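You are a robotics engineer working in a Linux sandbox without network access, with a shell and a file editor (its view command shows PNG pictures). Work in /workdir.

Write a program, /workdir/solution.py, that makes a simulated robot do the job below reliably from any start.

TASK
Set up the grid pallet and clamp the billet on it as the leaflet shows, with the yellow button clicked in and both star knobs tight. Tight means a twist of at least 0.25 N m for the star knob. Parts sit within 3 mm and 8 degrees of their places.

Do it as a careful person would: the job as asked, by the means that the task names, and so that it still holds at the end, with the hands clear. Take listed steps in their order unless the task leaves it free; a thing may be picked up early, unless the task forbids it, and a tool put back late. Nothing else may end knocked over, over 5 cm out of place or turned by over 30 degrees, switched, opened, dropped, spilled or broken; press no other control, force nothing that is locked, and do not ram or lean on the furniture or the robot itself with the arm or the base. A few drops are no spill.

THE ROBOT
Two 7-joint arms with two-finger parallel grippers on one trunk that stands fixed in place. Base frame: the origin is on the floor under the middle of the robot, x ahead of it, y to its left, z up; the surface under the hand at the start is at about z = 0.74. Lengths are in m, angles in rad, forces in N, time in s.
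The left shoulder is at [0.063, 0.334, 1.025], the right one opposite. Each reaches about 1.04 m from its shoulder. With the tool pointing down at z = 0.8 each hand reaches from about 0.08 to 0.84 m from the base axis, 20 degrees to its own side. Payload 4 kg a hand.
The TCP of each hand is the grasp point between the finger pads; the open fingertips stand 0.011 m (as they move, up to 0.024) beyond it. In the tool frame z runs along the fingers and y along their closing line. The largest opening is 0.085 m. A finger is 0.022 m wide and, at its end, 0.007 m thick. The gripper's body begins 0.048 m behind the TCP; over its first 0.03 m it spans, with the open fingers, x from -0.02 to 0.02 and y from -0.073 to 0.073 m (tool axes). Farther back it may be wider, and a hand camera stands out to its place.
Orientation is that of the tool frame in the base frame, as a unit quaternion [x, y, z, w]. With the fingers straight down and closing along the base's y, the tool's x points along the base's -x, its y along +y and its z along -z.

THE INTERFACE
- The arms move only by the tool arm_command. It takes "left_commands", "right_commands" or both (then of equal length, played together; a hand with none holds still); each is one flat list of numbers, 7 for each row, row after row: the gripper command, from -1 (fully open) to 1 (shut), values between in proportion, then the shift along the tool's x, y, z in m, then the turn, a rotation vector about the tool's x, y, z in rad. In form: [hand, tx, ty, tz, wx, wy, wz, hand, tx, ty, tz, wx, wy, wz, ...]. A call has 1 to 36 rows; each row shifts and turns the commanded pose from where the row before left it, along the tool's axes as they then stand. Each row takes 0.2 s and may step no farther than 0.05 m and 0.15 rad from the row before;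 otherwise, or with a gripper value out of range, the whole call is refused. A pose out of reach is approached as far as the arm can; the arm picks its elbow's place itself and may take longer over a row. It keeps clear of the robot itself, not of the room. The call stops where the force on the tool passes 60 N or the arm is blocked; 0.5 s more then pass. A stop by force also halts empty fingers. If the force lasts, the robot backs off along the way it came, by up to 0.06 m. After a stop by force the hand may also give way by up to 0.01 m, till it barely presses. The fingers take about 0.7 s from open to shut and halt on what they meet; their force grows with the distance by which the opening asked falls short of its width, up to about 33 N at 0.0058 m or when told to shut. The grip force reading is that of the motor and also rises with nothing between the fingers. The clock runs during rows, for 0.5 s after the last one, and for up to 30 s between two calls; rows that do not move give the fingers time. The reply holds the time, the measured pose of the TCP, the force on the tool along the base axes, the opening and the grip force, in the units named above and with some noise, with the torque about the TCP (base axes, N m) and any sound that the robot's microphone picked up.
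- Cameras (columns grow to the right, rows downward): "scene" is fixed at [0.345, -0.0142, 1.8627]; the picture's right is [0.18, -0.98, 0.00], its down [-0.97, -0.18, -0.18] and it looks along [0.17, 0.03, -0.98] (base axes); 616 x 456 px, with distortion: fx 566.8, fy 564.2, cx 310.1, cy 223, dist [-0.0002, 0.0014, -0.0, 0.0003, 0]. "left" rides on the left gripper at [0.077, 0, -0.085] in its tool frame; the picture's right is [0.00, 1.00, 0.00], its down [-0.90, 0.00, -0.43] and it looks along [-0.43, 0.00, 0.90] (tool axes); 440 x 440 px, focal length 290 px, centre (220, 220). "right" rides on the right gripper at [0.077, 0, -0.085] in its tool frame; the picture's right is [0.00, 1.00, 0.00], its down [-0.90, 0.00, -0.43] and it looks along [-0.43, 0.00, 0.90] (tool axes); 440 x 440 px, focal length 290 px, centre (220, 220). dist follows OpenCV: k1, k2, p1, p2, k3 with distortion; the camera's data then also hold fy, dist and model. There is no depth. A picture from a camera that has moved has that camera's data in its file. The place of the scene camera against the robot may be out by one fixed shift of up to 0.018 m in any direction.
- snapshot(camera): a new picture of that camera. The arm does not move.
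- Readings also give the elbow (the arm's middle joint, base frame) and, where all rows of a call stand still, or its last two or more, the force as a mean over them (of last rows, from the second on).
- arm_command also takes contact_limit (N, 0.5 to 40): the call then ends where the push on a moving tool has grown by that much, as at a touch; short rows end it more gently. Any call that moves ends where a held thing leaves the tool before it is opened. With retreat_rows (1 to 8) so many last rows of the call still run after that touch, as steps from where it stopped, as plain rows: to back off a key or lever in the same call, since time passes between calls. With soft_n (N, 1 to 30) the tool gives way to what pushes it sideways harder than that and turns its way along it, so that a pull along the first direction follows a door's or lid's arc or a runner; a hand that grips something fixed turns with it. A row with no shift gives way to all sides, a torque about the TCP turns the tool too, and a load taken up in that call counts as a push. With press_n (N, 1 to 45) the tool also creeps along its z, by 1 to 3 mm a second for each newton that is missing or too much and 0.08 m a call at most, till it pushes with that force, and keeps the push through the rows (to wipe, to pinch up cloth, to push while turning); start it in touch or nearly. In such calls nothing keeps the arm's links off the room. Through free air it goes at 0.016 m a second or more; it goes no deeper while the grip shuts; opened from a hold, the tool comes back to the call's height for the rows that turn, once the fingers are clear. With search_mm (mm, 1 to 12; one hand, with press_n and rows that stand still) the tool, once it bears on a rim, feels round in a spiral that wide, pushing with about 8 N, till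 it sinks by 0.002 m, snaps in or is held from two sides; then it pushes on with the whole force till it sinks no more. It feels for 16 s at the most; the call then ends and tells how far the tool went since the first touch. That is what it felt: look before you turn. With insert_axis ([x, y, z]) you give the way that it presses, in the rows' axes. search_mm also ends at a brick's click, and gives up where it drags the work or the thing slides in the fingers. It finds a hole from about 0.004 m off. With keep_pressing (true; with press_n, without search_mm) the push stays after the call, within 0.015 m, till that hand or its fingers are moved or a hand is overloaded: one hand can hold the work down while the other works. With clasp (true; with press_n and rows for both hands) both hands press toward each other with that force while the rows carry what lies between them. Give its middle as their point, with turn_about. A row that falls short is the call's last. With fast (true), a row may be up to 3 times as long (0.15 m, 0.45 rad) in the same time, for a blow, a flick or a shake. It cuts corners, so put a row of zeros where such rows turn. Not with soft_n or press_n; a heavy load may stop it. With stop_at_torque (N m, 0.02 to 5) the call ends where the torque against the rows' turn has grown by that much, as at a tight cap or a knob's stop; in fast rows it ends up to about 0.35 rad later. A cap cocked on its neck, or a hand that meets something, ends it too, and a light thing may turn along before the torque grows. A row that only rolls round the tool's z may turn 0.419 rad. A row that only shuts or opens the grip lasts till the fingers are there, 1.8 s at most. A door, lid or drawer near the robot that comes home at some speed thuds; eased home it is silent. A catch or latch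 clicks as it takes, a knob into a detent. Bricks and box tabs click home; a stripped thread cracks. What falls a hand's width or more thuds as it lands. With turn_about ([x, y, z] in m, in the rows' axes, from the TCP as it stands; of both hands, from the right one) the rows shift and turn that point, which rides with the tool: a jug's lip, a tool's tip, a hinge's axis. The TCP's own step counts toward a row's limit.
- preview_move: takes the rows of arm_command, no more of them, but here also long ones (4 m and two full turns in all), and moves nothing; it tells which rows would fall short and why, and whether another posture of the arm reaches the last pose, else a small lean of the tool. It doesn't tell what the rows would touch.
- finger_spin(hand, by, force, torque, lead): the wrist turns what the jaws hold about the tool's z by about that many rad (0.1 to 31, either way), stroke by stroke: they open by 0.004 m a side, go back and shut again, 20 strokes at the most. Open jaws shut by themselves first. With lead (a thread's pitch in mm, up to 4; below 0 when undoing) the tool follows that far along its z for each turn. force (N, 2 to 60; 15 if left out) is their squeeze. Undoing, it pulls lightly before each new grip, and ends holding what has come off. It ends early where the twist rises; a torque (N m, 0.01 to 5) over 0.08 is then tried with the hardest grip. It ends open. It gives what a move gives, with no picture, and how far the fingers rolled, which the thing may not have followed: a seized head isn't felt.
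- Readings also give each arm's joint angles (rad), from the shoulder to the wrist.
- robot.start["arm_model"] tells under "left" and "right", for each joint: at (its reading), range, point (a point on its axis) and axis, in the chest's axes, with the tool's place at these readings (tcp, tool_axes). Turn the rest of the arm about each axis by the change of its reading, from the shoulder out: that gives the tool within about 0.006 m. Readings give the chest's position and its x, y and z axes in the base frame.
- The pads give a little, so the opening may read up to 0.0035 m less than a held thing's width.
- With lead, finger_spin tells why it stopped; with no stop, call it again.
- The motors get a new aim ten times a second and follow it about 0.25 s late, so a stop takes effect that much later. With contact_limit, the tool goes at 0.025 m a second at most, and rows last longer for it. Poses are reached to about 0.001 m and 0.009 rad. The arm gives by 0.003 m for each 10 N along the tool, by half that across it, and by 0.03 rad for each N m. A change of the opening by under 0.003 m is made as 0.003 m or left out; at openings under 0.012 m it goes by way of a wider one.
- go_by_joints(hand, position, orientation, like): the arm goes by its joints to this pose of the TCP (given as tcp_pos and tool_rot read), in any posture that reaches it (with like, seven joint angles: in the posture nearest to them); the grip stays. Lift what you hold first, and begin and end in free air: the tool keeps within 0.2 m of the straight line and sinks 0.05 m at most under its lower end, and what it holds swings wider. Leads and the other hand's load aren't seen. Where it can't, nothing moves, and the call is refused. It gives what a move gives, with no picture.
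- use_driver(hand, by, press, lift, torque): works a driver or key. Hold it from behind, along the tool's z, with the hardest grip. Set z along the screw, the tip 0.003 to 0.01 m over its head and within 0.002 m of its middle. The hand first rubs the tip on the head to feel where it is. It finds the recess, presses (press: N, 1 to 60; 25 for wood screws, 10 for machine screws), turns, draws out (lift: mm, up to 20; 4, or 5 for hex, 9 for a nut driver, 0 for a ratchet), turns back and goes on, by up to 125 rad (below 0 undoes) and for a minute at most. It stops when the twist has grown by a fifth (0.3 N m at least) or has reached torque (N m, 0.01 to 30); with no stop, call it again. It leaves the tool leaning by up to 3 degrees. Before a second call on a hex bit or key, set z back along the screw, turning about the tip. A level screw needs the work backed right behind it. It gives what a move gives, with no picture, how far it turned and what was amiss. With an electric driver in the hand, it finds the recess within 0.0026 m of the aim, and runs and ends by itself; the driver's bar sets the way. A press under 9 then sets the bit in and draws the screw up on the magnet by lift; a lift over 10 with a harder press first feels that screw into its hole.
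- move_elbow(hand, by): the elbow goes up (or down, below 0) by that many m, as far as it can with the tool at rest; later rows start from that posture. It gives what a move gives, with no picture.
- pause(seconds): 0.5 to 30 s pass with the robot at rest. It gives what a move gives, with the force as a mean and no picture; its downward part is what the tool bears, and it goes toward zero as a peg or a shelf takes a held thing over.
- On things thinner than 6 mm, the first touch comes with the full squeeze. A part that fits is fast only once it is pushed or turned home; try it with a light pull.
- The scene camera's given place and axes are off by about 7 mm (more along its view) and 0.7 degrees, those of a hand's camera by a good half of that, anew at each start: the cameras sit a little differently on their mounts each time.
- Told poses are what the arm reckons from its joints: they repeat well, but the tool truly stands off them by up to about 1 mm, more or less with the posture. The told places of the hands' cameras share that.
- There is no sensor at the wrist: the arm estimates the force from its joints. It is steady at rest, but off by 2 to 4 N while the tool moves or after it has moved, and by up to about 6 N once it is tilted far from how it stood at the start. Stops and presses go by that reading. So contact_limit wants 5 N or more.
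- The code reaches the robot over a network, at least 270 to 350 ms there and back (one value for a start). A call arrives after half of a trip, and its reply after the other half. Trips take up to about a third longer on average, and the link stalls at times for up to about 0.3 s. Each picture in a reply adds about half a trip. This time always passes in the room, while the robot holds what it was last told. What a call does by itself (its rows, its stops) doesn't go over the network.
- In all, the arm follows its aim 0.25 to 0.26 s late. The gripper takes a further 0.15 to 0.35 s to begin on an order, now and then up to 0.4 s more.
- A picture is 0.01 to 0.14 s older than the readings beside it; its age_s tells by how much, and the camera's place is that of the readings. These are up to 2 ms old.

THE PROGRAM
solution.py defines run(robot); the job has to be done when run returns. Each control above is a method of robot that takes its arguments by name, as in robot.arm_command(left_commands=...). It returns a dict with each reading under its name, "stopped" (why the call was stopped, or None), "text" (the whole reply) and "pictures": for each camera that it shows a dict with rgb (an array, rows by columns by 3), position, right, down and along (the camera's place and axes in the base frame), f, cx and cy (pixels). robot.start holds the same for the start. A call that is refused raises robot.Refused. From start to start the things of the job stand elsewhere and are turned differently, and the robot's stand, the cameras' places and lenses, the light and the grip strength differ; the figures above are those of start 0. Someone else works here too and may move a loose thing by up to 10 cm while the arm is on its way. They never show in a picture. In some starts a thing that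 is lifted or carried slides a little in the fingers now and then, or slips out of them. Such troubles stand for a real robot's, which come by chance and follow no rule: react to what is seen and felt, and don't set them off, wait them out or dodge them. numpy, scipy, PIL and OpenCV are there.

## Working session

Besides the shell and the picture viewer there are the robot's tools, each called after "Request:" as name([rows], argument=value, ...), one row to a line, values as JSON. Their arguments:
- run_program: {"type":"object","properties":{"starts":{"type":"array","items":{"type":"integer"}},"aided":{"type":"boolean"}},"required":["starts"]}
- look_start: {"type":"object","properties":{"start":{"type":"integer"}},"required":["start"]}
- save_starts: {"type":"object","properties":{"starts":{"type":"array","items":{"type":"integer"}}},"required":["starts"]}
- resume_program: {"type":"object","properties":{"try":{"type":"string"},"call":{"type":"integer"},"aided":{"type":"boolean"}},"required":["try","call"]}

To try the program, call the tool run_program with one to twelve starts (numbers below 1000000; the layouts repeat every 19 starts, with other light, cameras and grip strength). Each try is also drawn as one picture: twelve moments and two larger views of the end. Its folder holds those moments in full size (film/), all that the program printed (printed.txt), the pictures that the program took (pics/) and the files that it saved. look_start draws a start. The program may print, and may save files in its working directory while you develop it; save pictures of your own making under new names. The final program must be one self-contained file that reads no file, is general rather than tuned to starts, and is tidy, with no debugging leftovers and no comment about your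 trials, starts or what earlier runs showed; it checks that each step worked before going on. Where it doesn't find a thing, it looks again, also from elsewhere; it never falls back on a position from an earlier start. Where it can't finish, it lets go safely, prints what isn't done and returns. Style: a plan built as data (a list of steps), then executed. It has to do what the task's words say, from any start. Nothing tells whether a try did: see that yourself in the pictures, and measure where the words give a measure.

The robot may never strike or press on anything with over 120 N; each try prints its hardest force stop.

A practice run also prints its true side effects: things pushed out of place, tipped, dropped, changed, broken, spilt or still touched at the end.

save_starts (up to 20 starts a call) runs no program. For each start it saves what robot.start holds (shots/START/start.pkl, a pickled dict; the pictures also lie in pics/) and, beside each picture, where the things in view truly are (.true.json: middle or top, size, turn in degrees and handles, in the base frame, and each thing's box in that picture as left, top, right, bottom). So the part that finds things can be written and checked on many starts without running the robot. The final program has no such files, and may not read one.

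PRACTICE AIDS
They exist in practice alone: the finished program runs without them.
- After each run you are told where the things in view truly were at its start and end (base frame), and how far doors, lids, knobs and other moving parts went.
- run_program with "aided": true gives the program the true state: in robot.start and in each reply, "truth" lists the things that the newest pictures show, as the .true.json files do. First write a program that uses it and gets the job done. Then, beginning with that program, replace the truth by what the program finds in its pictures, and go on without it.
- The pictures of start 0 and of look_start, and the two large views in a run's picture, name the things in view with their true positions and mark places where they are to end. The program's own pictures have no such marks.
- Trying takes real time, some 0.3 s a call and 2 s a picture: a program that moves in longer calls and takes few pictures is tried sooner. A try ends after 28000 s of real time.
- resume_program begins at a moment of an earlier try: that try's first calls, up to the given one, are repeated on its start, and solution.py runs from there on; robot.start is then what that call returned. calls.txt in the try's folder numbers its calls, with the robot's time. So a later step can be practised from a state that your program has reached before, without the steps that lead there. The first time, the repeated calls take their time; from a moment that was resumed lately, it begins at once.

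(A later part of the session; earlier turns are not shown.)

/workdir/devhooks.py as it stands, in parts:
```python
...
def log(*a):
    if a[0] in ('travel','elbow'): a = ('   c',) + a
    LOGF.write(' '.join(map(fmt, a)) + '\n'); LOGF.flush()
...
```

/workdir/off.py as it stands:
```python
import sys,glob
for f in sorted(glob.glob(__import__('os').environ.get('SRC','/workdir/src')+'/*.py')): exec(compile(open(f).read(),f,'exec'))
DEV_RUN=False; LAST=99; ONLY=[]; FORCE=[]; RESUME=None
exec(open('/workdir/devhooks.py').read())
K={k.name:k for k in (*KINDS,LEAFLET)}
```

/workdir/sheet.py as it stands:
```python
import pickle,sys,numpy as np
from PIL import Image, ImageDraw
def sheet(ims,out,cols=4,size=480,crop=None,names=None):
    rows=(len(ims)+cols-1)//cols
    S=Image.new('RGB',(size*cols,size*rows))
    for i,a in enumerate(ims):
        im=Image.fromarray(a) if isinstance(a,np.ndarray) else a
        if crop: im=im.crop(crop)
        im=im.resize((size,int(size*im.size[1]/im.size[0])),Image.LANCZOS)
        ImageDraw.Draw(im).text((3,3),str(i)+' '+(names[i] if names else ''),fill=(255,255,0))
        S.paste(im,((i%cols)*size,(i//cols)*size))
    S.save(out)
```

View /workdir/v/a.png

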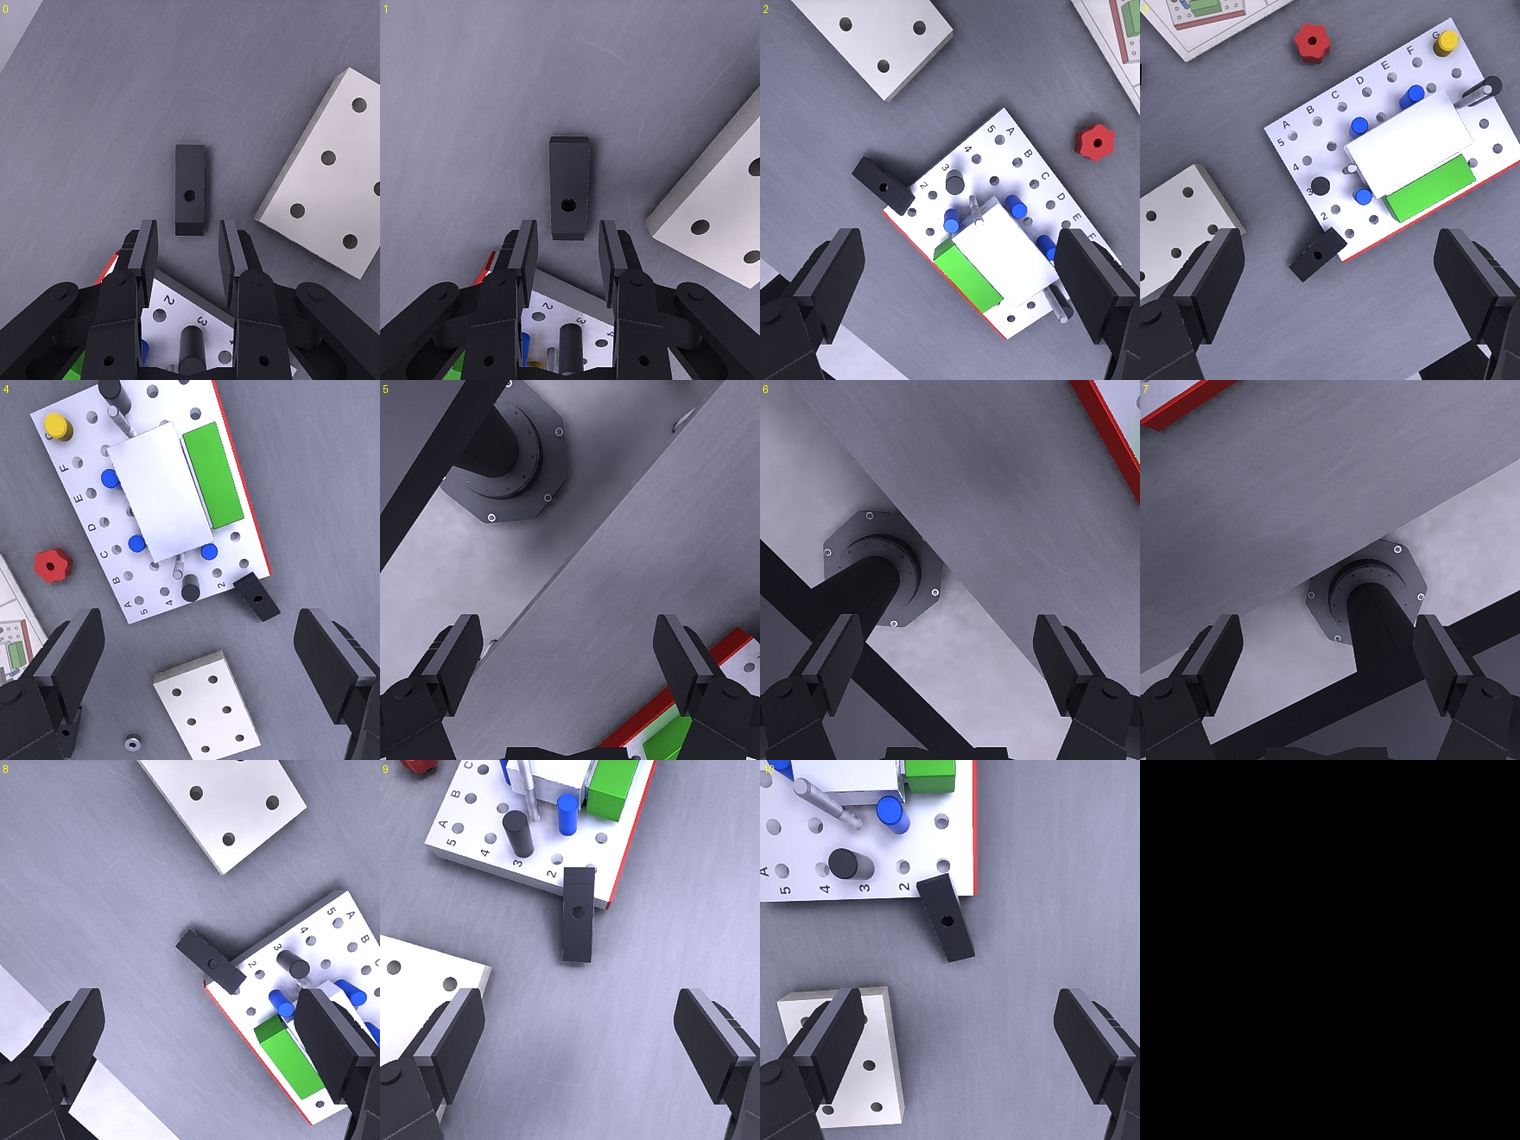

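```bash
cd /workdir; export OMP_NUM_THREADS=1 OPENBLAS_NUM_THREADS=1; grep -E '^   (washer|strap|leaflet)' runs/030_start12010/log.txt | head -8; SZ=300 python3 fv.py 030_start12010 123 124 126 150 151 152 153 154 157 160; cat fv.py | head -60
```

```text
   leaflet [ 0.839 -0.143  0.882] tilt 0 yaw -3 s0.88
   strap clamp [0.81  0.154 0.744] tilt 0 yaw -127 s0.73
   strap clamp [0.515 0.113 0.746] tilt 0 yaw -60 s0.69
   washer [0.542 0.384 0.743] tilt 0 yaw -0 s0.84
   washer [0.738 0.208 0.743] tilt 0 yaw -0 s0.77
   strap clamp [0.514 0.066 0.772] tilt 180 yaw -78 s0.46
   strap clamp [ 0.577 -0.008  0.795] tilt 180 yaw 88 s0.51
   strap clamp [ 0.571 -0.012  0.797] tilt 180 yaw 105 s0.57
"""fv.py run fit fit ... -> v/a.png"""
from off import *
import json
from PIL import Image, ImageDraw
from sheet import sheet
class Run:
    def __init__(s,name):
        s.dir=glob.glob('/workdir/runs/*%s*'%name if '_' not in name else '/workdir/runs/'+name)[0]
        s.V,s.F=pickle.load(open(s.dir+'/fits.pkl','rb')); s.cache={}
        s.files=[f for f in sorted(glob.glob(s.dir+'/pics/*.png'),key=lambda f:int(os.path.basename(f).split('_')[0])) if not os.path.basename(f).startswith('000')][-len(s.V):]
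    def view(s,i):
        if i not in s.cache:
            f=s.files[i]; j=json.load(open(f[:-3]+'json')); m=s.V[i]
            j['rgb']=np.array(Image.open(f).convert('RGB'))
            v=View(j,m.get('lens',CAMERA[:3,3]),m['mount'],m['opening']); v.rgb=j['rgb']; v.index=i; s.cache[i]=v
        return s.cache[i]
    def views(s,f): return [s.view(i) for i in f['views']]
def overlay(v,shape,poses,others=(),size=300,label='',half=None):
    pose=poses[-1]
    c=v.pixels(apply(inv(v.camera),apply(pose,shape.centre))); half=half or int(shape.radius*1.4*v.focal/np.linalg.norm(v.camera[:3,3]-pose[:3,3]))+8
    if half>200: half=220; c=np.array([220,220])
    o=np.round(c-half).astype(int); k=size/(2*half)
    im=Image.fromarray((255*(v.rgb/255.)**0.8).astype(np.uint8)).crop((*o,*(o+2*half))).resize((size,size),Image.BICUBIC); d=ImageDraw.Draw(im)
    for pose,col in zip(poses[::-1],[(255,0,255),(0,255,255)]):
        C=Contour(v,shape,pose,others)
        for p,n in zip((C.pixels-o+.5)*k-.5,C.normals):
            t=np.array([n[1],-n[0]])*(2 if col[0] else 0.4); d.line([*(p-t),*(p+t)],fill=col)
    d.text((3,15),label,fill=(255,255,255)); return im
def recal(R):
    """finger-based mounts for an old run"""
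    st=pickle.load(open('shots/%s/start.pkl'%R.dir.split('start')[-1],'rb'))
    for h in HANDS:
        m=np.zeros(6); idx=[i for i,v in enumerate(R.V) if v['hand']==h]
        off=apply(inv(frame(Rotation.from_quat(st[h+'_tool_rot']).as_matrix(),st[h+'_tcp_pos'])),np.array(st['pictures'][h]['position']))
        for i in idx:
            R.V[i]['mount']=m; R.cache.pop(i,None)
            R.V[i]['lens']=off
        fit_mount([R.view(i) for i in idx[:6]])
if __name__=='__main__':
    ims=[]; SZ=int(os.environ.get('SZ',300))
    for a in sys.argv[1:]:
        if '_' in a: R=Run(a); continue
        f=R.F[int(a)]
        ims+=[overlay(v,K[f['kind']].shape,[f['prior'],f['pose']],size=SZ,label='#%s %s'%(a,f['label'])) for v in R.views(f)]
    sheet(ims,'v/a.png',min(len(ims),1500//SZ),SZ)
```

View /workdir/v/a.png

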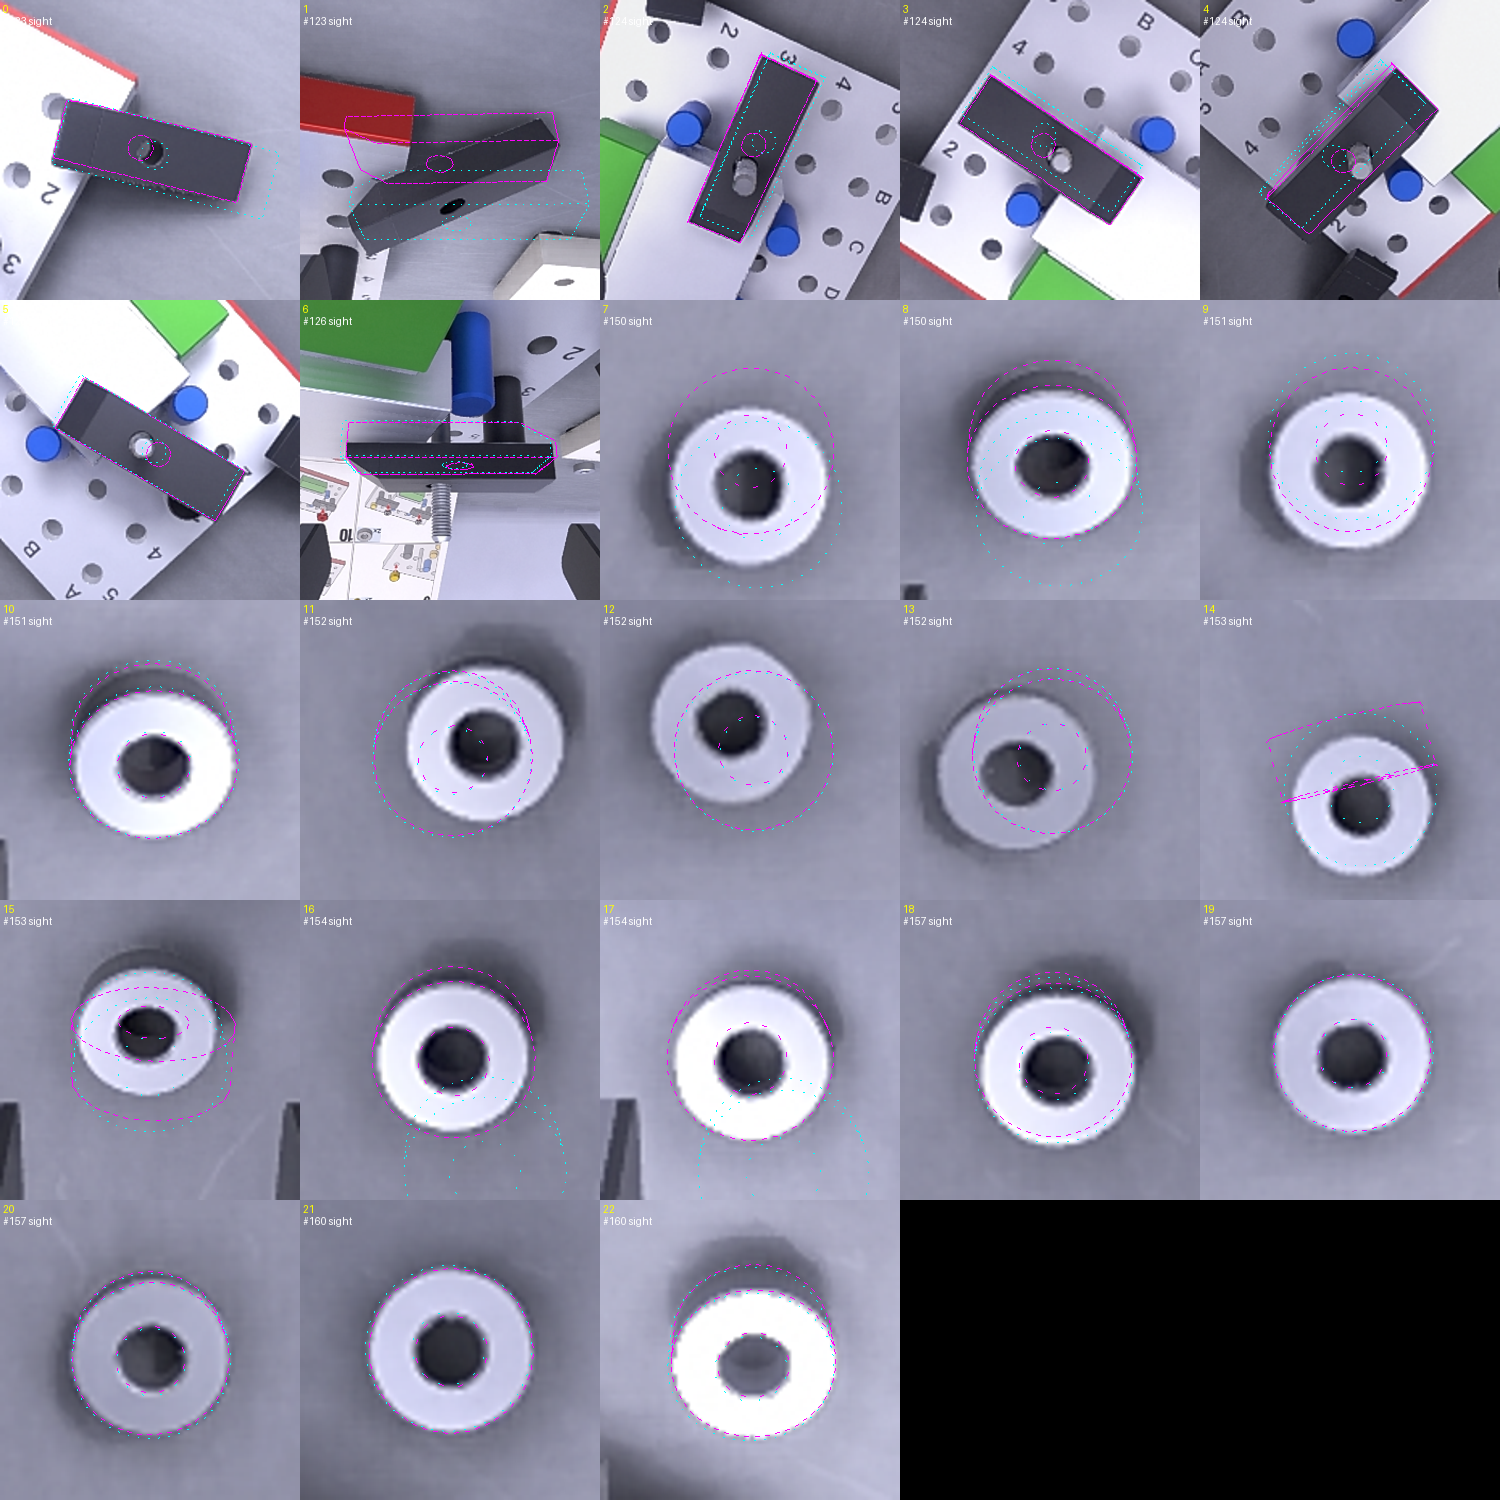

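```bash
cd /workdir; cat src/c_view.py src/c_view2.py; grep -n "def hidden" -A22 src/b_shapes*.py; cat off.py
```

```text
# ---------------------------------------------------------------- pictures

CAMERA = frame(np.array([[0, -0.9026, -0.4305], [1, 0, 0], [0, -0.4305, 0.9026]]), (0.077, 0, -0.085))


class View:
    """A picture of a hand's camera, with the camera's place on the tool and the opening of the fingers."""

    def __init__(self, picture, lens, mount, opening=None):
        axes = np.array([picture["right"], picture["down"], picture["along"]]).T
        self.told = frame(Rotation.from_matrix(axes).as_matrix(), picture["position"])
        self.tool = self.told @ inv(frame(CAMERA[:3, :3], lens))
        self.picture, self.lens, self.mount, self.opening = picture, lens, mount, opening
        self.focal, self.centre = picture["f"], np.array([picture["cx"], picture["cy"]]) - 0.5
        self.size = len(picture["rgb"])

    @cached_property
    def layers(self):
        """Brightness and the depth of each colour, one below the other; what the gripper hides is blank."""
        rgb = cv2.GaussianBlur(self.picture["rgb"].astype(np.float32), (0, 0), 0.6) + 1
        blank = np.ones(rgb.shape[:2], np.uint8)
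        blank[1:-1, 1:-1] = 0
        for corners in () if self.opening is None else gripper(self.opening)[:PIECES_IN_VIEW]:
            self.cover(blank, apply(self.tool, corners))
        seen = rgb[blank == 0]
        r, g, b = np.moveaxis(rgb / np.median(seen / seen.mean(1, keepdims=True), axis=0), 2, 0)
        layers = np.stack([(r + g + b) / 3, b - np.maximum(r, g), g - np.maximum(r, b),
                           r - g - abs(g - b), np.minimum(r, g) - b]).clip(0)
        layers /= np.median(layers[GREY][blank == 0])
        layers[:, blank > 0] = np.nan
        return layers.reshape(-1, rgb.shape[1])

    @property
    def camera(self):
        return self.told @ frame(rot(self.mount[3:]), self.mount[:3])

    def pixels(self, local):
        return local[..., :2] / np.maximum(local[..., 2:], 0.01) * self.focal + self.centre

    def cover(self, mask, corners):
        """Marks what a convex body covers in the picture."""
        outline = cv2.convexHull(self.pixels(apply(inv(self.camera), corners)).astype(np.int32))
        cv2.fillConvexPoly(mask, outline, 1)
        cv2.polylines(mask, [outline], True, 1, 4)

    def sample(self, channel, pixels):
        pixels = pixels.astype(np.float32).clip(0, self.size - 1)
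        rows = pixels[..., 1] + np.float32(self.size) * np.asarray(channel, np.float32)
        return cv2.remap(self.layers, pixels[..., 0], rows, cv2.INTER_LINEAR)

    def shows(self, point):
        return bool(np.isfinite(self.sample(GREY, self.pixels(apply(inv(self.camera), point))[None, None])))


def hidden(points, eye, shape, pose):
    """Which points the shape hides from the eye."""
    points, eye = apply(inv(pose), points), apply(inv(pose), eye)
    result = np.zeros(len(points), bool)
    for solid in shape.solids:
        near = points @ solid.core[:, :3].T + solid.core[:, 3]
        far = solid.core[:, :3] @ eye + solid.core[:, 3]
        crossing = near / (near - far + 1e-12)
        enter = np.where(near > far, crossing, 0).max(1)
        leave = np.where(near > far, 1, crossing).min(1)
        result |= np.maximum(enter, 0) < leave
    return result


def visible_edges(shape, pose, eye, others, most):
    """The samples of a shape's outline and creases that the eye sees, which are creases, and how thinned they are."""
    edges = shape.edges
    rays = apply(inv(pose), eye) - edges[:, POINT]
    front_a, front_b = ((edges[:, face] * rays).sum(1) > 0 for face in (FACE_A, FACE_B))
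    crease = front_a & front_b & ((edges[:, FACE_A] * edges[:, FACE_B]).sum(1) < 0.75)
    index = np.flatnonzero((front_a != front_b) | crease)
    stride = 1 + len(index) // most
    index = index[::stride]
    points = apply(pose, edges[index, POINT])
    clear = ~hidden(points, eye, shape, pose)
    sight = unit(apply(pose, shape.centre) - eye)
    for other in others:
        offset = other.centre - eye
        if norm(offset - sight * (offset @ sight)) < other.shape.radius + 1.3 * shape.radius:
            clear &= ~hidden(points, eye, other.shape, other.pose)
    return edges[index[clear]], crease[index[clear]], stride


class Contour:
    """The edges of a shape that a view should show, in the camera's axes and as pixels."""

    def __init__(self, view, shape, pose, others=(), most=2000):
        self.view = view
        edges, crease, stride = visible_edges(shape, pose, view.camera[:3, 3], others, most)
        relative = inv(view.camera) @ pose
        self.points = apply(relative, edges[:, POINT])
        across = np.cross(unit(self.points), edges[:, TANGENT] @ relative[:3, :3].T)
        outward = (edges[:, FACE_A] + edges[:, FACE_B]) @ relative[:3, :3].T
        self.across = unit(across) * np.sign((across * outward).sum(1, keepdims=True))
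        self.pixels, self.normals = view.pixels(self.points), unit(self.across[:, :2])
        scale = view.focal / np.maximum(self.points[:, 2], 0.01)
        self.gain = scale / norm(self.across[:, :2], axis=1).clip(0.1)      # pixels for each m across an edge

        upper = np.maximum(edges[:, FACE_A] @ pose[2, :3], edges[:, FACE_B] @ pose[2, :3]) > 0.8
        bend = 1 - (edges[:, FACE_A] * edges[:, FACE_B]).sum(1)
        salience = np.where(upper, 1, edges[:, SIDES]) * np.where(crease & (edges[:, SIDES] == 1), 0.4 * bend, 1)
        self.weights = stride * edges[:, LENGTH] * norm(across, axis=1) * scale * salience
        self.exactness = edges[:, EXACTNESS]
        self.channels = np.where(crease, GREY, edges[:, CHANNEL])[:, None]
        self.signs = np.where(crease, 0, edges[:, SIGN])[:, None]

    def __len__(self):
        return len(self.points)

    def sample(self, pixels):
        return self.view.sample(GREY, pixels) + 0.3, self.view.sample(self.channels, pixels)

    def contrast(self, grey_in, paint_in, grey_out, paint_out):
        """The step in brightness or in depth of colour, counted in the sense that the paint asks for."""
        steps = np.where(self.channels == GREY, 2 * (grey_in - grey_out) / (grey_in + grey_out),
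                         paint_in / grey_in - paint_out / grey_out)
        return np.where(self.signs == 0, abs(steps), (steps * self.signs).clip(0))

    def find_edges(self, reach):
        """For each sample the distance to the likeliest edge in pixels, and the trust in it."""
        offsets = np.arange(-np.ceil(reach) - 2, np.ceil(reach) + 2.1, 0.5)
        grey, paint = self.sample(self.pixels[:, None] + self.normals[:, None] * offsets[:, None])
        wide = self.contrast(grey[:, :-8], paint[:, :-8], grey[:, 8:], paint[:, 8:])
        narrow = self.contrast(grey[:, 2:-6], paint[:, 2:-6], grey[:, 6:-2], paint[:, 6:-2])
        contrast = np.nan_to_num(np.where(self.channels == GREY, narrow, 0.7 * wide))
        slope = np.hypot(grey[:, 1:-5] - grey[:, 5:-1], (paint[:, 1:-5] - paint[:, 5:-1]) * (self.channels != GREY))
        before, here, after = slope[:, :-2], slope[:, 1:-1], slope[:, 2:]
        offsets = offsets[4:-4]
        peak = (here >= before) & (here > after)
        best = (peak * np.sqrt(contrast) * np.exp(-0.7 * (offsets / reach) ** 2)).argmax(1)
        at_best = np.arange(len(best)), best
        before, here, after, peak, contrast = (values[at_best] for values in (before, here, after, peak, contrast))
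        distance = offsets[best] + np.where(peak, 0.25 * (after - before) / (2 * here - before - after).clip(1e-6), 0)
        self.weights = self.weights * np.isfinite(wide[:, len(offsets) // 2])
        return distance, peak * contrast ** 2 / (contrast ** 2 + 0.07 ** 2)


# ---------------------------------------------------------------- fitting shapes to pictures

# How far a thing is likely to be shifted and turned from where it is thought to be.
SLIDE = np.diag([0.01, 0.01, 0.001, 0.002, 0.002, 0.3])
FREE = np.diag([0.01, 0.01, 0.005, 0.15, 0.15, 0.3])
AT_REST = np.diag([0.01, 0.01, 0.002, 0.015, 0.015, 0.3])
ON_TABLE = np.diag([0.005, 0.005, 0.002, 0.005, 0.005, 0.1])
IN_HAND = np.diag([0.0012, 0.0008, 0.0008, 0.01, 0.04, 0.01])
BEARINGS = np.array([[np.cos(angle), np.sin(angle)] for angle in np.arange(6) * np.pi / 6])
MOUNT_SPREAD = np.array([0.004, 0.004, 0.008, 0.01, 0.01, 0.01])
FINGER_WEIGHT = 20


@dataclass
class Match:
    pose: np.ndarray
    support: float          # the share of the expected edges that the pictures show, the worst bearing counting half
    evidence: float         # their length, less a part of that of all expected edges


def measure_edges(contour, reach):
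    """For each sample the distance to its edge, the trust in that edge, and its weight in a fit."""
    distance, trust = contour.find_edges(reach)
    spread = 1.8 + 30 * (0.25 * MM * contour.gain) ** 2
    return distance, trust, contour.weights * contour.exactness * trust / spread / (1 + (2.5 * distance / reach) ** 2)


def fit(shape, pose, views, freedom=SLIDE, reaches=(4, 3, 2, 1.5), others=(), mount=None, fingers=None):
    """Moves a shape onto its edges in the views.

    The rows of freedom are the likely shifts and turns about its centre. A camera's mount is fitted along,
    and is then also held by a view of the fingers.
    """
    centre, start = apply(pose, shape.centre), pose
    count = len(freedom)
    state = np.r_[np.zeros(count), [] if mount is None else mount / MOUNT_SPREAD]
    for reach in reaches:
        normal, gradient = np.eye(len(state)), -state
        found, total = np.zeros(len(BEARINGS)), np.full(len(BEARINGS), 8.0)
        contours = [Contour(view, shape, pose, others) for view in views]
        for contour in contours + ([Contour(fingers, FINGER_PADS, fingers.tool)] if fingers else []):
            if not contour:
                continue
            distance, trust, weights = measure_edges(contour, reach)
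            camera = contour.view.camera
            across = contour.across @ camera[:3, :3].T
            slopes = np.c_[across, np.cross(apply(camera, contour.points) - centre, across)] @ freedom.T
            if contour.view is fingers:
                slopes, weights = 0 * slopes, FINGER_WEIGHT * weights
            if mount is not None:
                slopes = np.c_[slopes, -np.c_[contour.across, np.cross(contour.points, contour.across)] * MOUNT_SPREAD]
            slopes *= contour.gain[:, None]
            normal += slopes.T @ (slopes * weights[:, None])
            gradient = gradient + slopes.T @ (weights * distance)
            slack = (0.7 + 0.4 * MM * contour.gain) / contour.exactness ** 0.3
            shares = contour.weights[:, None] * (unit(across[:, :2]) @ BEARINGS.T) ** 2
            found += (trust * np.exp(-0.5 * (distance / slack) ** 2)) @ shares
            total += shares.sum(0)
        state = state + np.linalg.solve(normal, gradient)
        move = state[:count] @ freedom
        pose = frame(rot(move[3:]), centre + move[:3]) @ shifted(start, -centre)
        if mount is not None:
            mount[:] = state[count:] * MOUNT_SPREAD
    support = (found.sum() / total.sum() + (found / total).min()) / 2
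    return Match(pose, support, (support - 0.45) * total.mean())


def view_of_fingers(views):
    """The mean of views with the fingers wide open: they stay sharp in it, and all else fades."""
    last = views[-1]
    rgb = np.mean([view.picture["rgb"] for view in views if view.opening > FULL_OPENING - MM], axis=0)
    return View({**last.picture, "rgb": rgb}, last.lens, last.mount)


def fit_mount(views):
    """Fits how a camera sits on its gripper to where its views show the fingers."""
    fingers, tries = view_of_fingers(views), []
    for shift in product((-0.005, 0, 0.005), (-0.005, 0, 0.005), (-0.008, 0, 0.008)):
        fingers.mount = np.r_[shift, 0, 0, 0]
        match = fit(FINGER_PADS, fingers.tool, [], SLIDE, (10, 7, 5, 3, 2, 1.5), mount=fingers.mount, fingers=fingers)
        tries.append((match.support, fingers.mount))
    views[-1].mount[:] = max(tries, key=lambda entry: entry[0])[1]


def resting(shape, rotation, x, y, floor):
    """The pose of a shape with its centre over (x, y) and its lowest point on a floor."""
    centre = rotation @ shape.centre
    return frame(rotation, (x - centre[0], y - centre[1], floor - (shape.corners @ rotation[2]).min()))


def search(shape, poses, views, radius, others=()):
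    """Tries each pose at all places within a radius and fits the best of them."""
    step = np.clip(shape.radius / 20, 2 * MM, 8 * MM)
    ticks = np.arange(-(radius // step), radius // step + 1) * step
    shifts = np.array([(x, y, 0) for x in ticks for y in ticks if np.hypot(x, y) <= radius])
    ranked = []
    for pose in poses:
        found, total = np.zeros(len(shifts)), np.full(len(shifts), 15.0)
        for view in views[:3] if shape.radius < 0.1 else views:
            contour = Contour(view, shape, pose, others, most=90)
            if not contour:
                continue
            places = view.pixels(contour.points[:, None] + shifts @ view.camera[:3, :3])
            width = (contour.normals * (0.8 * step * view.focal / contour.points[:, 2:].clip(0.05)).clip(1.5))[:, None]
            strength = contour.contrast(*contour.sample(places - width), *contour.sample(places + width))
            found += contour.weights @ np.nan_to_num(strength / (strength + 0.15))
            total += contour.weights @ (np.isfinite(strength) + 0.03)
        best = np.argmax(found / total)
        ranked.append((found[best] / total[best], shifted(pose, shifts[best])))
    ranked.sort(key=lambda entry: -entry[0])
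    reaches = np.array([4, 3, 2, 1.5]) * (step / (2 * MM)) ** np.array([0.7, 0.5, 0.3, 0])
    return max((fit(shape, pose, views, SLIDE, reaches, others) for _, pose in ranked[:8]),
               key=lambda match: match.evidence)
import sys,glob
for f in sorted(glob.glob(__import__('os').environ.get('SRC','/workdir/src')+'/*.py')): exec(compile(open(f).read(),f,'exec'))
DEV_RUN=False; LAST=99; ONLY=[]; FORCE=[]; RESUME=None
exec(open('/workdir/devhooks.py').read())
K={k.name:k for k in (*KINDS,LEAFLET)}
```

```bash
cd /workdir; cat src/d_route.py; grep -vE '^   c' runs/030_start4010/log.txt | sed -n '/STEP 17 /,/STEP 19 /p' | cut -c1-160
```

```text
# ---------------------------------------------------------------- grips and hops

HOP_COST = 3.0


class Grips(NamedTuple):
    poses: np.ndarray       # of the tool, in the part's frame
    widths: np.ndarray
    costs: np.ndarray


def pinches(shape, body, axis, signs, angles):
    """The grips on a body of a shape that close along an axis: from all round it, with all parts of the pads."""
    closing, reach = np.eye(3)[axis], body[:, axis]
    faces = [body[abs(reach - end) < 0.1 * MM] + closing * (np.ptp(reach) / 2 + reach.min() - end)
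             for end in (reach.min(), reach.max())]
    low, high = np.maximum(*(face.min(0) for face in faces)), np.minimum(*(face.max(0) for face in faces))
    ticks = [np.linspace(a, b, 1 + round(abs(b - a) / MM)) for a, b in zip(low, high)]
    contact = np.stack(np.meshgrid(*ticks), -1).reshape(-1, 3)
    width = np.ptp(reach) + 0.5 * MM
    tip = fingertip(width)
    for sign, angle in product(signs, angles):
        approach = rot(closing * angle) @ (-Z if axis < 2 else X)
        rotation = np.array([np.cross(sign * closing, approach), sign * closing, approach]).T
        spread = np.ptp(contact @ approach)
        for aside, depth in product(np.arange(-8, 9, 4) * MM, np.arange(5.5 * MM, spread + 7 * MM, MM + spread / 10)):
            pose = frame(rotation, (low + high) / 2 + rotation @ [aside, 0, depth - spread / 2 - tip])
            x, _, z = apply(inv(pose), contact).T
            held = np.c_[x, z][(abs(x) < 9.5 * MM) & (z < tip - MM) & (z > tip - 30 * MM)]
            x, y, z = apply(inv(pose), shape.edges[:, POINT]).T
            in_the_way = ((z < -0.065) | (z < tip - 0.044) & (abs(x) < 0.022)
                          | (abs(y) > width / 2) & (abs(x) < 0.0125) & (z < tip + 1.5 * MM))
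            if len(held) >= 5 and not in_the_way.any():
                middle = held.mean(0)
                lever = norm(held - middle, axis=1).mean()
                off_centre = norm(middle - apply(inv(pose), shape.solids[0].corners.mean(0))[::2])
                flaws = np.array([2.5 * MM / lever, middle[0] / (8 * MM), off_centre / (15 * MM)])
                yield pose, width, flaws ** 2 @ [0.5, 0.3, 1.0]


@cache
def grips_of(kind):
    grips = []
    for solids, axis, cost in kind.handles:
        body = np.concatenate([kind.shape.solids[index].corners for index in solids])
        signs = (1, -1) if kind.symmetry == 1 or axis == 2 else (1,)
        angles = np.arange(1 if axis == 2 and not kind.symmetry else 36) * np.pi / 18
        grips += [(pose, width, own + cost) for pose, width, own in pinches(kind.shape, body, axis, signs, angles)]
    return Grips(*map(np.array, zip(*grips)))


def shyness(tools, shunned):
    """A cost for the poses of the tool that, but for their height, are much like ones that have failed."""
    apart = tools[:, None] - np.reshape(shunned, (-1, 4, 4))
    return 2 * ((norm(apart[..., :3, :3], axis=(2, 3)) < 0.6) & (norm(apart[..., :2, 3], axis=2) < 0.02)).sum(1)


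class Station:
    """A pose in which a part is picked up or put down, and what each hand's grips cost there.

    The costs leave out the things around until it is checked. Where the fingers lack room, the part
    may be let go a drop above it.
    """

    def __init__(self, kind, pose, shunned, cost=0.0, drop=0.0, most_roll=0.16):
        self.grips, self.cost, self.checked = grips_of(kind), cost, False
        poses, drops = map(np.array, zip(*product(pose @ kind.spins, sorted({0.0, drop}))))
        tools = poses[None] @ self.grips.poses[:, None]
        tools[..., 2, 3] += drops
        tilts, rolls = np.arccos(-tools[..., 2, 2].clip(-1, 1)), abs(tools[..., 2, 1])
        usable = (tilts < 1.15) & (rolls < most_roll)
        self.grip, variant = np.nonzero(usable)
        self.tools, self.poses, self.drops = tools[usable], poses[variant], drops[variant]
        common = (1.2 * tilts[usable] ** 2 + 10 * rolls[usable] + 0.6 * (-self.tools[:, 2, 0]).clip(0)
                  + 0.9 * (self.drops > 0) + 150 * self.drops + shyness(self.tools, shunned))
        lifted = flat(0, 0, 0.07) @ self.tools
        self.costs = common + [np.maximum(strain(posture(hand, self.tools)), strain(posture(hand, lifted)))
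                               for hand in HANDS]
        self.tabulate(0.7)

    def tabulate(self, doubt):
        """The least cost of putting down and of picking up, for each hand and grip."""
        tables = np.full((2, len(HANDS), len(self.grips.widths)), np.inf)
        for table, costs in zip(tables, (self.costs, np.where(self.drops > 0, np.inf, self.costs))):
            for row, values in zip(table, costs):
                np.minimum.at(row, self.grip, values + doubt)
        self.putting, self.picking = tables.reshape(2, -1)

    def check(self, relief):
        """Adds what the things around cost."""
        widths = self.grips.widths[self.grip]
        for width in set(widths):
            some = (widths == width) & np.isfinite(self.costs).any(0)
            self.costs[:, some] += relief.crowding(self.tools[some], width)
        self.checked = True
        self.tabulate(0)

    def best(self, hand_index, grip):
        """Of the part's like poses here, the one that suits a grip best, and the drop."""
        index = np.where(self.grip == grip, self.costs[hand_index], np.inf).argmin()
        return self.poses[index], self.drops[index]


@dataclass
class Hop:
    """One move of a part, from picking it up to putting it down."""
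    hand: str
    grip: np.ndarray        # the tool's pose in the part's frame
    width: float
    source: np.ndarray      # the part's poses
    target: np.ndarray
    drop: float
    last: bool              # whether the target is the goal
    cost: float             # of all hops up to the goal


def first_hop(source, goal, stops, relief, most=4):
    """The first hop of the cheapest way from source to goal, or None."""
    stations, grips = [source, goal, *stops], source.grips
    while True:
        putting = np.array([station.putting + station.cost for station in stations])
        picking = np.array([station.picking for station in stations]) + np.tile(grips.costs, len(HANDS)) + HOP_COST
        to_go, ways = np.where(np.arange(len(stations)) == 1, 0, np.inf), {1: []}
        for _ in range(most):
            onward = putting + to_go[:, None]
            totals = picking + onward.min(0)
            choices = totals.argmin(1)
            targets = onward.argmin(0)[choices]
            ways |= {index: [(choices[index], targets[index])] + ways[targets[index]]
                     for index in np.flatnonzero(totals.min(1) < to_go)}
            to_go = np.minimum(to_go, totals.min(1))
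        if 0 not in ways:
            return None
        unchecked = [station for station in (source, *(stations[index] for _, index in ways[0])) if not station.checked]
        if not unchecked:
            break
        unchecked[0].check(relief)
    (hand_index, grip), target = divmod(ways[0][0][0], len(grips.widths)), stations[ways[0][0][1]]
    return Hop(HANDS[hand_index], grips.poses[grip], grips.widths[grip], source.best(hand_index, grip)[0],
               *target.best(hand_index, grip), target is goal, to_go[0])


def free_places(kind, pallet, relief):
    """Well-spread places on the table with room for a part and the fingers."""
    room = cv2.distanceTransform((relief.heights[0] <= TABLE_Z + MM).astype(np.uint8), cv2.DIST_L2, 3) * MM
    places = MAP[::8, ::8].reshape(-1, 3)
    offsets = places - pallet.centre
    places = places[(offsets[:, 0] > -0.2) & (offsets[:, 0] < 0.15) & (abs(offsets[:, 1]) < 0.4) & (places[:, 0] > 0.3)]
    room = room[tuple(relief.cells(places).T)] - kind.shape.radius
    chosen = []
    for index in np.argsort(-room.clip(None, 0.07) + 0.03 * norm(places - pallet.centre, axis=1)):
        if room[index] > 0.015 and all(norm(places[index] - place) > 0.13 for place in chosen):
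            chosen.append(places[index])
    return chosen[:10]


def stops_for(kind, pallet, relief, shunned):
    """The stations where a part may be put down on its way, to be gripped anew."""
    stops = []
    for place in free_places(kind, pallet, relief):
        for pose in kind.rest_poses(*place[:2], TABLE_Z, kind.steady_rests, 12):
            drop = 8 * MM if kind.symmetry == 0 and pose[2, 2] < 0.5 else 0.0
            stops.append(Station(kind, pose, shunned, 1 - pose[2, 2] + norm(place - pallet.centre), drop))
    return stops
STEP 17 mount the washer on B3 call 415 real 1272
HOP c415 washer B3 right last cost 5.7 from [0.364 0.204 0.744] [-10.   0.   0.] to [ 0.502 -0.008  0.814] [50.  0. -0.] w22
 fit#128 sight washer s0.89 d [1.  1.6 0.3] r [ 0.   0.1 -1.2]
 fit#129 held washer s0.70 d [-1.5  0.1 -0.5] r [ 0.   0.5 -0. ]
 fit#130 pallet pallet s0.85 d [1.  0.5 1.8] r [-0.3 -0.   0.1]
 fit#131 held washer s0.68 d [-0.  0. -0.] r [0.  0.1 0. ]
 fit#132 pallet pallet s0.86 d [0.2 0.  0.2] r [-0.   0.1  0. ]
seated at [ 0.015  0.677 20.123]
seated at [ 1.015  0.977 13.823]
seated at [ 0.815  0.077 13.023]
 fit#133 held first washer s0.20 d [-1.1  0.  -0.4] r [-0.  -0.3  0. ]
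 fit#134 held washer s0.38 d [-0.3 -0.   8.1] r [0. 8. 0.]
 fit#135 pallet pallet s0.85 d [ 0.  -0.  -0.1] r [-0.  0. -0.]
seated at [ 1.068  0.762 13.323]
seated at [ 0.868  0.762 13.323]
seated at [ 1.468  1.162 13.223]
 fit#136 held first washer s0.21 d [-0.9  0.4 -0.4] r [ 0.  -0.6 -0. ]
 fit#137 held washer s0.42 d [-0.1 -0.1  7.1] r [ 0.   6.8 -0. ]
 fit#138 pallet pallet s0.85 d [0.1 0.1 0.2] r [-0.  0.  0.]
seated at [0.645 0.089 5.946]
seated at [0.545 0.089 5.746]
seated at [ 4.245  9.289 -3.854]
 fit#139 pallet pallet s0.82 d [0.1 0.  0. ] r [ 0.1 -0.  -0. ]
 fit#140 placed e-26 washer s0.08 d [ 0.7 -1.1 -0. ] r [ 0.  -0.  -1.8]
 fit#141 pallet pallet s0.87 d [ 0.4  0.  -0.3] r [ 0.1  0.2 -0.1]
 fit#142 placed e-70 washer s0.19 d [-0.1  0.7  0.3] r [ 0.  -0.  -3.7]
 fit#143 placed e-64 washer s0.21 d [0.1 1.8 0. ] r [10.5 -1.4 -3.7]
 fit#144 sight washer s0.52 d [ 7.2 12.9  0.1] r [ -0.1   0.3 124.8]
MISHAP the washer doesn't sit right
HOP c458 washer B3 right last cost 5.8 from [0.511 0.005 0.821] [75. 20.  0.] to [ 0.504 -0.008  0.816] [-50.  20.  -0.] w22
 fit#145 sight washer s0.54 d [-0.3 -0.4 -0.4] r [ 0.  -0.1  4.8]
 fit#146 held first washer s0.48 d [-0.6  0.4 -0.1] r [0.  0.3 0. ]
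 fit#147 held washer s0.53 d [-1.9  0.6  3.1] r [0.  6.1 0. ]
 fit#148 pallet pallet s0.89 d [-0.1  0.  -0.2] r [ 0.   0.2 -0. ]
 fit#149 held first washer s0.51 d [-0.4  0.1 -0. ] r [-0.   0.4 -0. ]
 fit#150 held washer s0.52 d [-0.4  0.   0.3] r [-0.   2.1 -0. ]
 fit#151 pallet pallet s0.90 d [ 0.2 -0.   0. ] r [-0.1 -0.1 -0. ]
seated at [ 0.913 -1.995 14.396]
seated at [ 0.713 -2.395  5.296]
seated at [ -1.587 -14.195  -5.904]
 fit#152 pallet pallet s0.92 d [-0.1 -0.  -0.3] r [-0.1 -0.1  0. ]
 fit#153 placed e-10 washer s0.31 d [ 0.9 -0.5  0. ] r [-0.   0.   2.1]
 fit#154 pallet pallet s0.92 d [-0.  0.  0.] r [-0. -0.  0.]
 fit#155 placed e-58 washer s0.24 d [ 0.3 -0.4 -0.3] r [-0.   0.  -3.5]
 fit#156 placed e-54 washer s0.25 d [-0.1 -0.7 -1.3] r [-4.1  3.6 -1.5]
 fit#157 sight washer s0.86 d [  1.9 -15.1  -0.8] r [  -0.2    0.  -134.1]
MISHAP the washer doesn't sit right
HOP c490 washer B3 left last cost 5.7 from [ 0.506 -0.023  0.819] [-63.   0.   0.] to [ 0.504 -0.007  0.815] [-90.   0.  -0.] w22
 fit#158 sight washer s0.87 d [-1.3 -0.9 -1.4] r [-0.   0.1  2.5]
 fit#159 held washer s0.80 d [-1.1  0.  -0.4] r [0.  0.8 0. ]
 fit#160 pallet pallet s0.92 d [-1.5 -0.5 -1.9] r [ 0.2 -0.2 -0. ]
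 fit#161 held washer s0.79 d [-0.1 -0.  -0. ] r [-0.   0.5  0. ]
 fit#162 pallet pallet s0.91 d [ 0.2 -0.  -0.1] r [ 0.1 -0.  -0. ]
seated at [-0.53   0.789  0.514]
seated at [-0.53   0.789  0.514]
seated at [-0.53   0.789  0.514]
 fit#163 pallet pallet s0.92 d [-0.2 -0.1 -0.3] r [ 0.1 -0.  -0. ]
 fit#164 placed e28 washer s0.80 d [-0.7 -0.3  0. ] r [ 0.   0.  -1.3]
STEP 18 mount the washer on F3 call 511 real 1733
NO WAY 5s
 fit#165 sight washer s0.40 d [ 3.2 -1.1  0.6] r [ -0.1  -0.  -24.9]
NO WAY 4s
closer washer [0.924 0.122 0.749] lacking 1 [136, 137]
closer washer [0.762 0.138 0.749] lacking 0 [138, 139, 140]
search washer [0.716 0.149 0.751] lacking 0 [133, 134, 135]
   washer [0.739 0.154 0.751] tilt 90 yaw 44 s0.41
NO WAY 5s
 fit#166 sight washer s0.42 d [-0.6  0.7  1.1] r [-0.2  0.   1.7]
NO WAY 5s
closer washer [0.922 0.132 0.749] lacking 1 [147, 148, 149]
closer washer [0.794 0.134 0.749] lacking 0 [150, 151, 152]
search washer [0.739 0.155 0.752] lacking 0 [144, 145, 146]
   washer [ 0.941 -0.078  0.751] tilt 90 yaw -175 s0.40
NO WAY 2s
 fit#167 sight washer s0.00 d [0. 0. 0.] r [0. 0. 0.]
MISHAP the washer isn't where it was
closer washer [ 0.894 -0.258  0.749] lacking 1 [154, 155, 156]
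closer washer [ 0.792 -0.264  0.749] lacking 1 [157, 158, 159]
closer washer [ 0.946 -0.204  0.749] lacking 1 [160]
search washer [ 0.941 -0.078  0.751] lacking 1 [153]
search washer [ 0.941 -0.078  0.751] lacking 0 [161, 162, 163, 164, 165, 166, 167, 168, 169, 170, 171, 172]
   washer [0.309 0.146 0.744] tilt 0 yaw 0 s0.85
HOP c637 washer F3 right last cost 5.8 from [0.309 0.146 0.744] [-10.   0.   0.] to [ 0.502 -0.128  0.813] [60.  0.  0.] w22
 fit#168 sight washer s0.91 d [1.4 2.2 0.8] r [0.1 0.1 3.5]
 fit#169 held washer s0.64 d [-1.2  0.1 -0.3] r [-0.   1.1 -0. ]
 fit#170 pallet pallet s0.88 d [ 0.8 -0.   2.5] r [-0.3 -0.   0.1]
 fit#171 held washer s0.66 d [-0.  0. -0.] r [0.  0.3 0. ]
 fit#172 pallet pallet s0.87 d [-0.2  0.4  0. ] r [-0.1 -0.   0. ]
seated at [-0.121 -0.036 20.915]
seated at [-0.221 -1.536  0.615]
seated at [-0.221 -1.536  0.615]
 fit#173 pallet pallet s0.87 d [-0.1 -0.3 -0. ] r [-0. -0.  0.]
 fit#174 placed e29 washer s0.79 d [0.3 0.6 0.3] r [-0.   0.  -1.6]
STEP 19 mount the star knob on B3 call 657 real 2235
```

```bash
cd /workdir; cat > ins.py <<'E'
import glob,re,sys,collections
import numpy as np
S=collections.defaultdict(list)
for f in sorted(sum([glob.glob('runs/%s*/log.txt'%p) for p in sys.argv[1:]],[])):
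    kind=None;seq=[]
    def flush():
        global seq
        if seq: S[kind].append((f.split('/')[1],hand,seq))
        seq=[]
    for l in open(f):
        m=re.match(r'HOP c\d+ (.*?) (\w\d|the pads|C1 and E1) (left|right)',l)
        if m: flush(); kind=m.group(1); hand=m.group(3)
        m=re.match(r'seated at \[(.*)\]',l)
        if m: seq.append(float(m.group(1).split()[2]))
    flush()
for k,v in S.items():
    lim={'star knob':8.7,'rest pad':6.7,'button':6.7}.get(k,2.7)
    bad=[x for x in v if x[2][0]>lim]
    print(k,len(v),'first miss',len(bad),'second',sum(x[2][1]>lim for x in bad),'third',sum(x[2][2]>lim for x in bad))
    if k in('washer','strap clamp','star knob'):
        for x in bad: print('   ',x[0],x[1],np.round(x[2],1))
E
python3 ins.py 028 029 030; grep -n "slack\|0.39\|0.45" src_old5/f_job.py | head; grep -n "def feel_round" -A22 src/e_arm.py; grep -n "def home_in" -A14 src/e_arm.py
```

```text
rest pad 129 first miss 24 second 11 third 0
stop pin 96 first miss 24 second 15 third 0
heel post 64 first miss 11 second 6 third 0
button 32 first miss 6 second 4 third 0
billet 32 first miss 0 second 0 third 0
side jaw 33 first miss 12 second 9 third 0
strap clamp 64 first miss 10 second 8 third 0
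    028_start136 left [34.6 34.6 -0.3]
    028_start56 left [33.5 33.5 -0.9]
    029_start61 right [2.7 0.8 0.8]
    029_start64 left [33.6 33.6 -1.1]
    029_start70 right [34.9 34.9  0. ]
    029_start70 left [17.9  3.1  0.7]
    029_start71 right [34.7 34.5 -0.5]
    029_start73 right [34.9 34.9 -0.1]
    029_start73 right [35.4 34.7  0.4]
    030_start4010 left [13.  1.  1.]
washer 66 first miss 14 second 8 third 3
    028_start117 left [20.1 19.1 -1.6]
    028_start55 left [18.7 -0.8 -0.8]
    029_start61 right [20.7 19.3 -1.7]
    029_start66 right [19.8 19.8 -1.1]
    029_start70 right [20.7 19.5 -1.1]
    029_start71 right [21.  -0.6 -0.6]
    029_start73 right [20.4 15.2 12.7 10.1  2.6  2.6]
    029_start73 right [20.5 13.6 12.2 16.5 -1.  -1. ]
    030_start3006 right [21.4  0.5  0.5]
    030_start3006 right [20.1  0.2  0.2]
    030_start4010 right [20.1 13.8 13.  13.3 13.3 13.2  5.9  5.7 -3.9]
    030_start4010 right [14.4  5.3 -5.9]
    030_start4010 right [20.9  0.6  0.6]
    030_start8056 right [19.9 -0.2 -0.2]
star knob 62 first miss 25 second 21 third 0
    028_start117 left [10.9  9.3  5.7]
    028_start46 left [8.8 5.4 5.4]
    028_start55 right [11.2 11.4  6.6]
    028_start58 left [10.7 10.3  6. ]
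    029_start61 right [11.2 11.1  6.1]
    029_start61 right [10.5 10.5  5.2]
    029_start66 right [10.7 10.6  6.2]
    029_start66 right [10.6 10.5  5.8]
    029_start67 left [10.8 10.7  6.2]
    029_start68 right [9.5 6.1 6.1]
    029_start68 right [10.3 10.2  5.3]
    029_start70 right [11.  10.9  6.3]
    029_start71 right [10.7 10.7  5.6]
    029_start72 right [11.6 11.6  6.8]
    029_start73 right [11.2 11.1  6.2]
    030_start1001 right [10.8 10.8  6.1]
    030_start10019 left [10.   9.9  5. ]
    030_start11022 right [10.7  5.8  5.8]
    030_start3006 right [11.2 11.1  6.3]
    030_start3006 right [11.2 11.1  6.2]
    030_start4010 right [10.7 10.7  6. ]
    030_start4010 left [13.1  6.4  6.4]
    030_start5012 right [11.1 11.   6. ]
    030_start6020 right [10.5 10.4  5.4]
    030_start7045 right [10.5 10.4  5.5]
40:TORQUE, TIGHT = 0.45, 0.33      # N m: what the knobs are turned with, and what they must hold
324:        views = [self.look_at(thing.centre, yaw, 0.05 if tilt > 0.25 else 0.45, 0.17 + thing.shape.radius, relief)]
457:            if match.support > 0.45 and self.sits(step, match.pose, tolerance):
464:        if match.support > 0.45:
138:    def feel_round(self):
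139-        """Pushes straight down and feels for a hole nearby."""
140-        self.send([self.aim] * 3, press_n=8, search_mm=3, insert_axis=(-self.aim[2, :3]).tolist())
141-
142-    def spin(self, torque):
143-        """Screws down what is between the fingers; gives how far they rolled, and the twist that held them."""
144-        self.call("finger_spin", hand=self.hand, by=31, force=20, torque=torque, lead=THREAD_PITCH)
145-        self.aim, self.opening = self.pose, self.width
146-        log_move(self, self.aim, 0, {"spin": self.reply["fingers rolled"]})  #DEV
147-        rolled, stopped = float(self.reply["fingers rolled"]), self.reply["stopped"]
148-        if not stopped:
149-            return rolled, 0.0
150-        if "torque asked for" in stopped:
151-            return rolled, torque
152-        if reached := re.search(r"([\d.]+) N m", stopped):
153-            return rolled, float(reached[1])
154-        raise Mishap(f"the turning stopped: {stopped}")
155-
156-    def set_opening(self, opening):
157-        self.opening = opening
158-        self.send([self.aim])
159-
160-    def look(self):
132:    def home_in(self, goal, tolerance=0.5 * MM):
133-        """Takes up what friction leaves between the tool and a goal that it has gone to."""
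134-        for _ in range(5):
135-            if norm((self.pose - goal)[:2, 3]) > tolerance:
136-                self.follow([goal])
137-
138-    def feel_round(self):
139-        """Pushes straight down and feels for a hole nearby."""
140-        self.send([self.aim] * 3, press_n=8, search_mm=3, insert_axis=(-self.aim[2, :3]).tolist())
141-
142-    def spin(self, torque):
143-        """Screws down what is between the fingers; gives how far they rolled, and the twist that held them."""
144-        self.call("finger_spin", hand=self.hand, by=31, force=20, torque=torque, lead=THREAD_PITCH)
145-        self.aim, self.opening = self.pose, self.width
146-        log_move(self, self.aim, 0, {"spin": self.reply["fingers rolled"]})  #DEV
```

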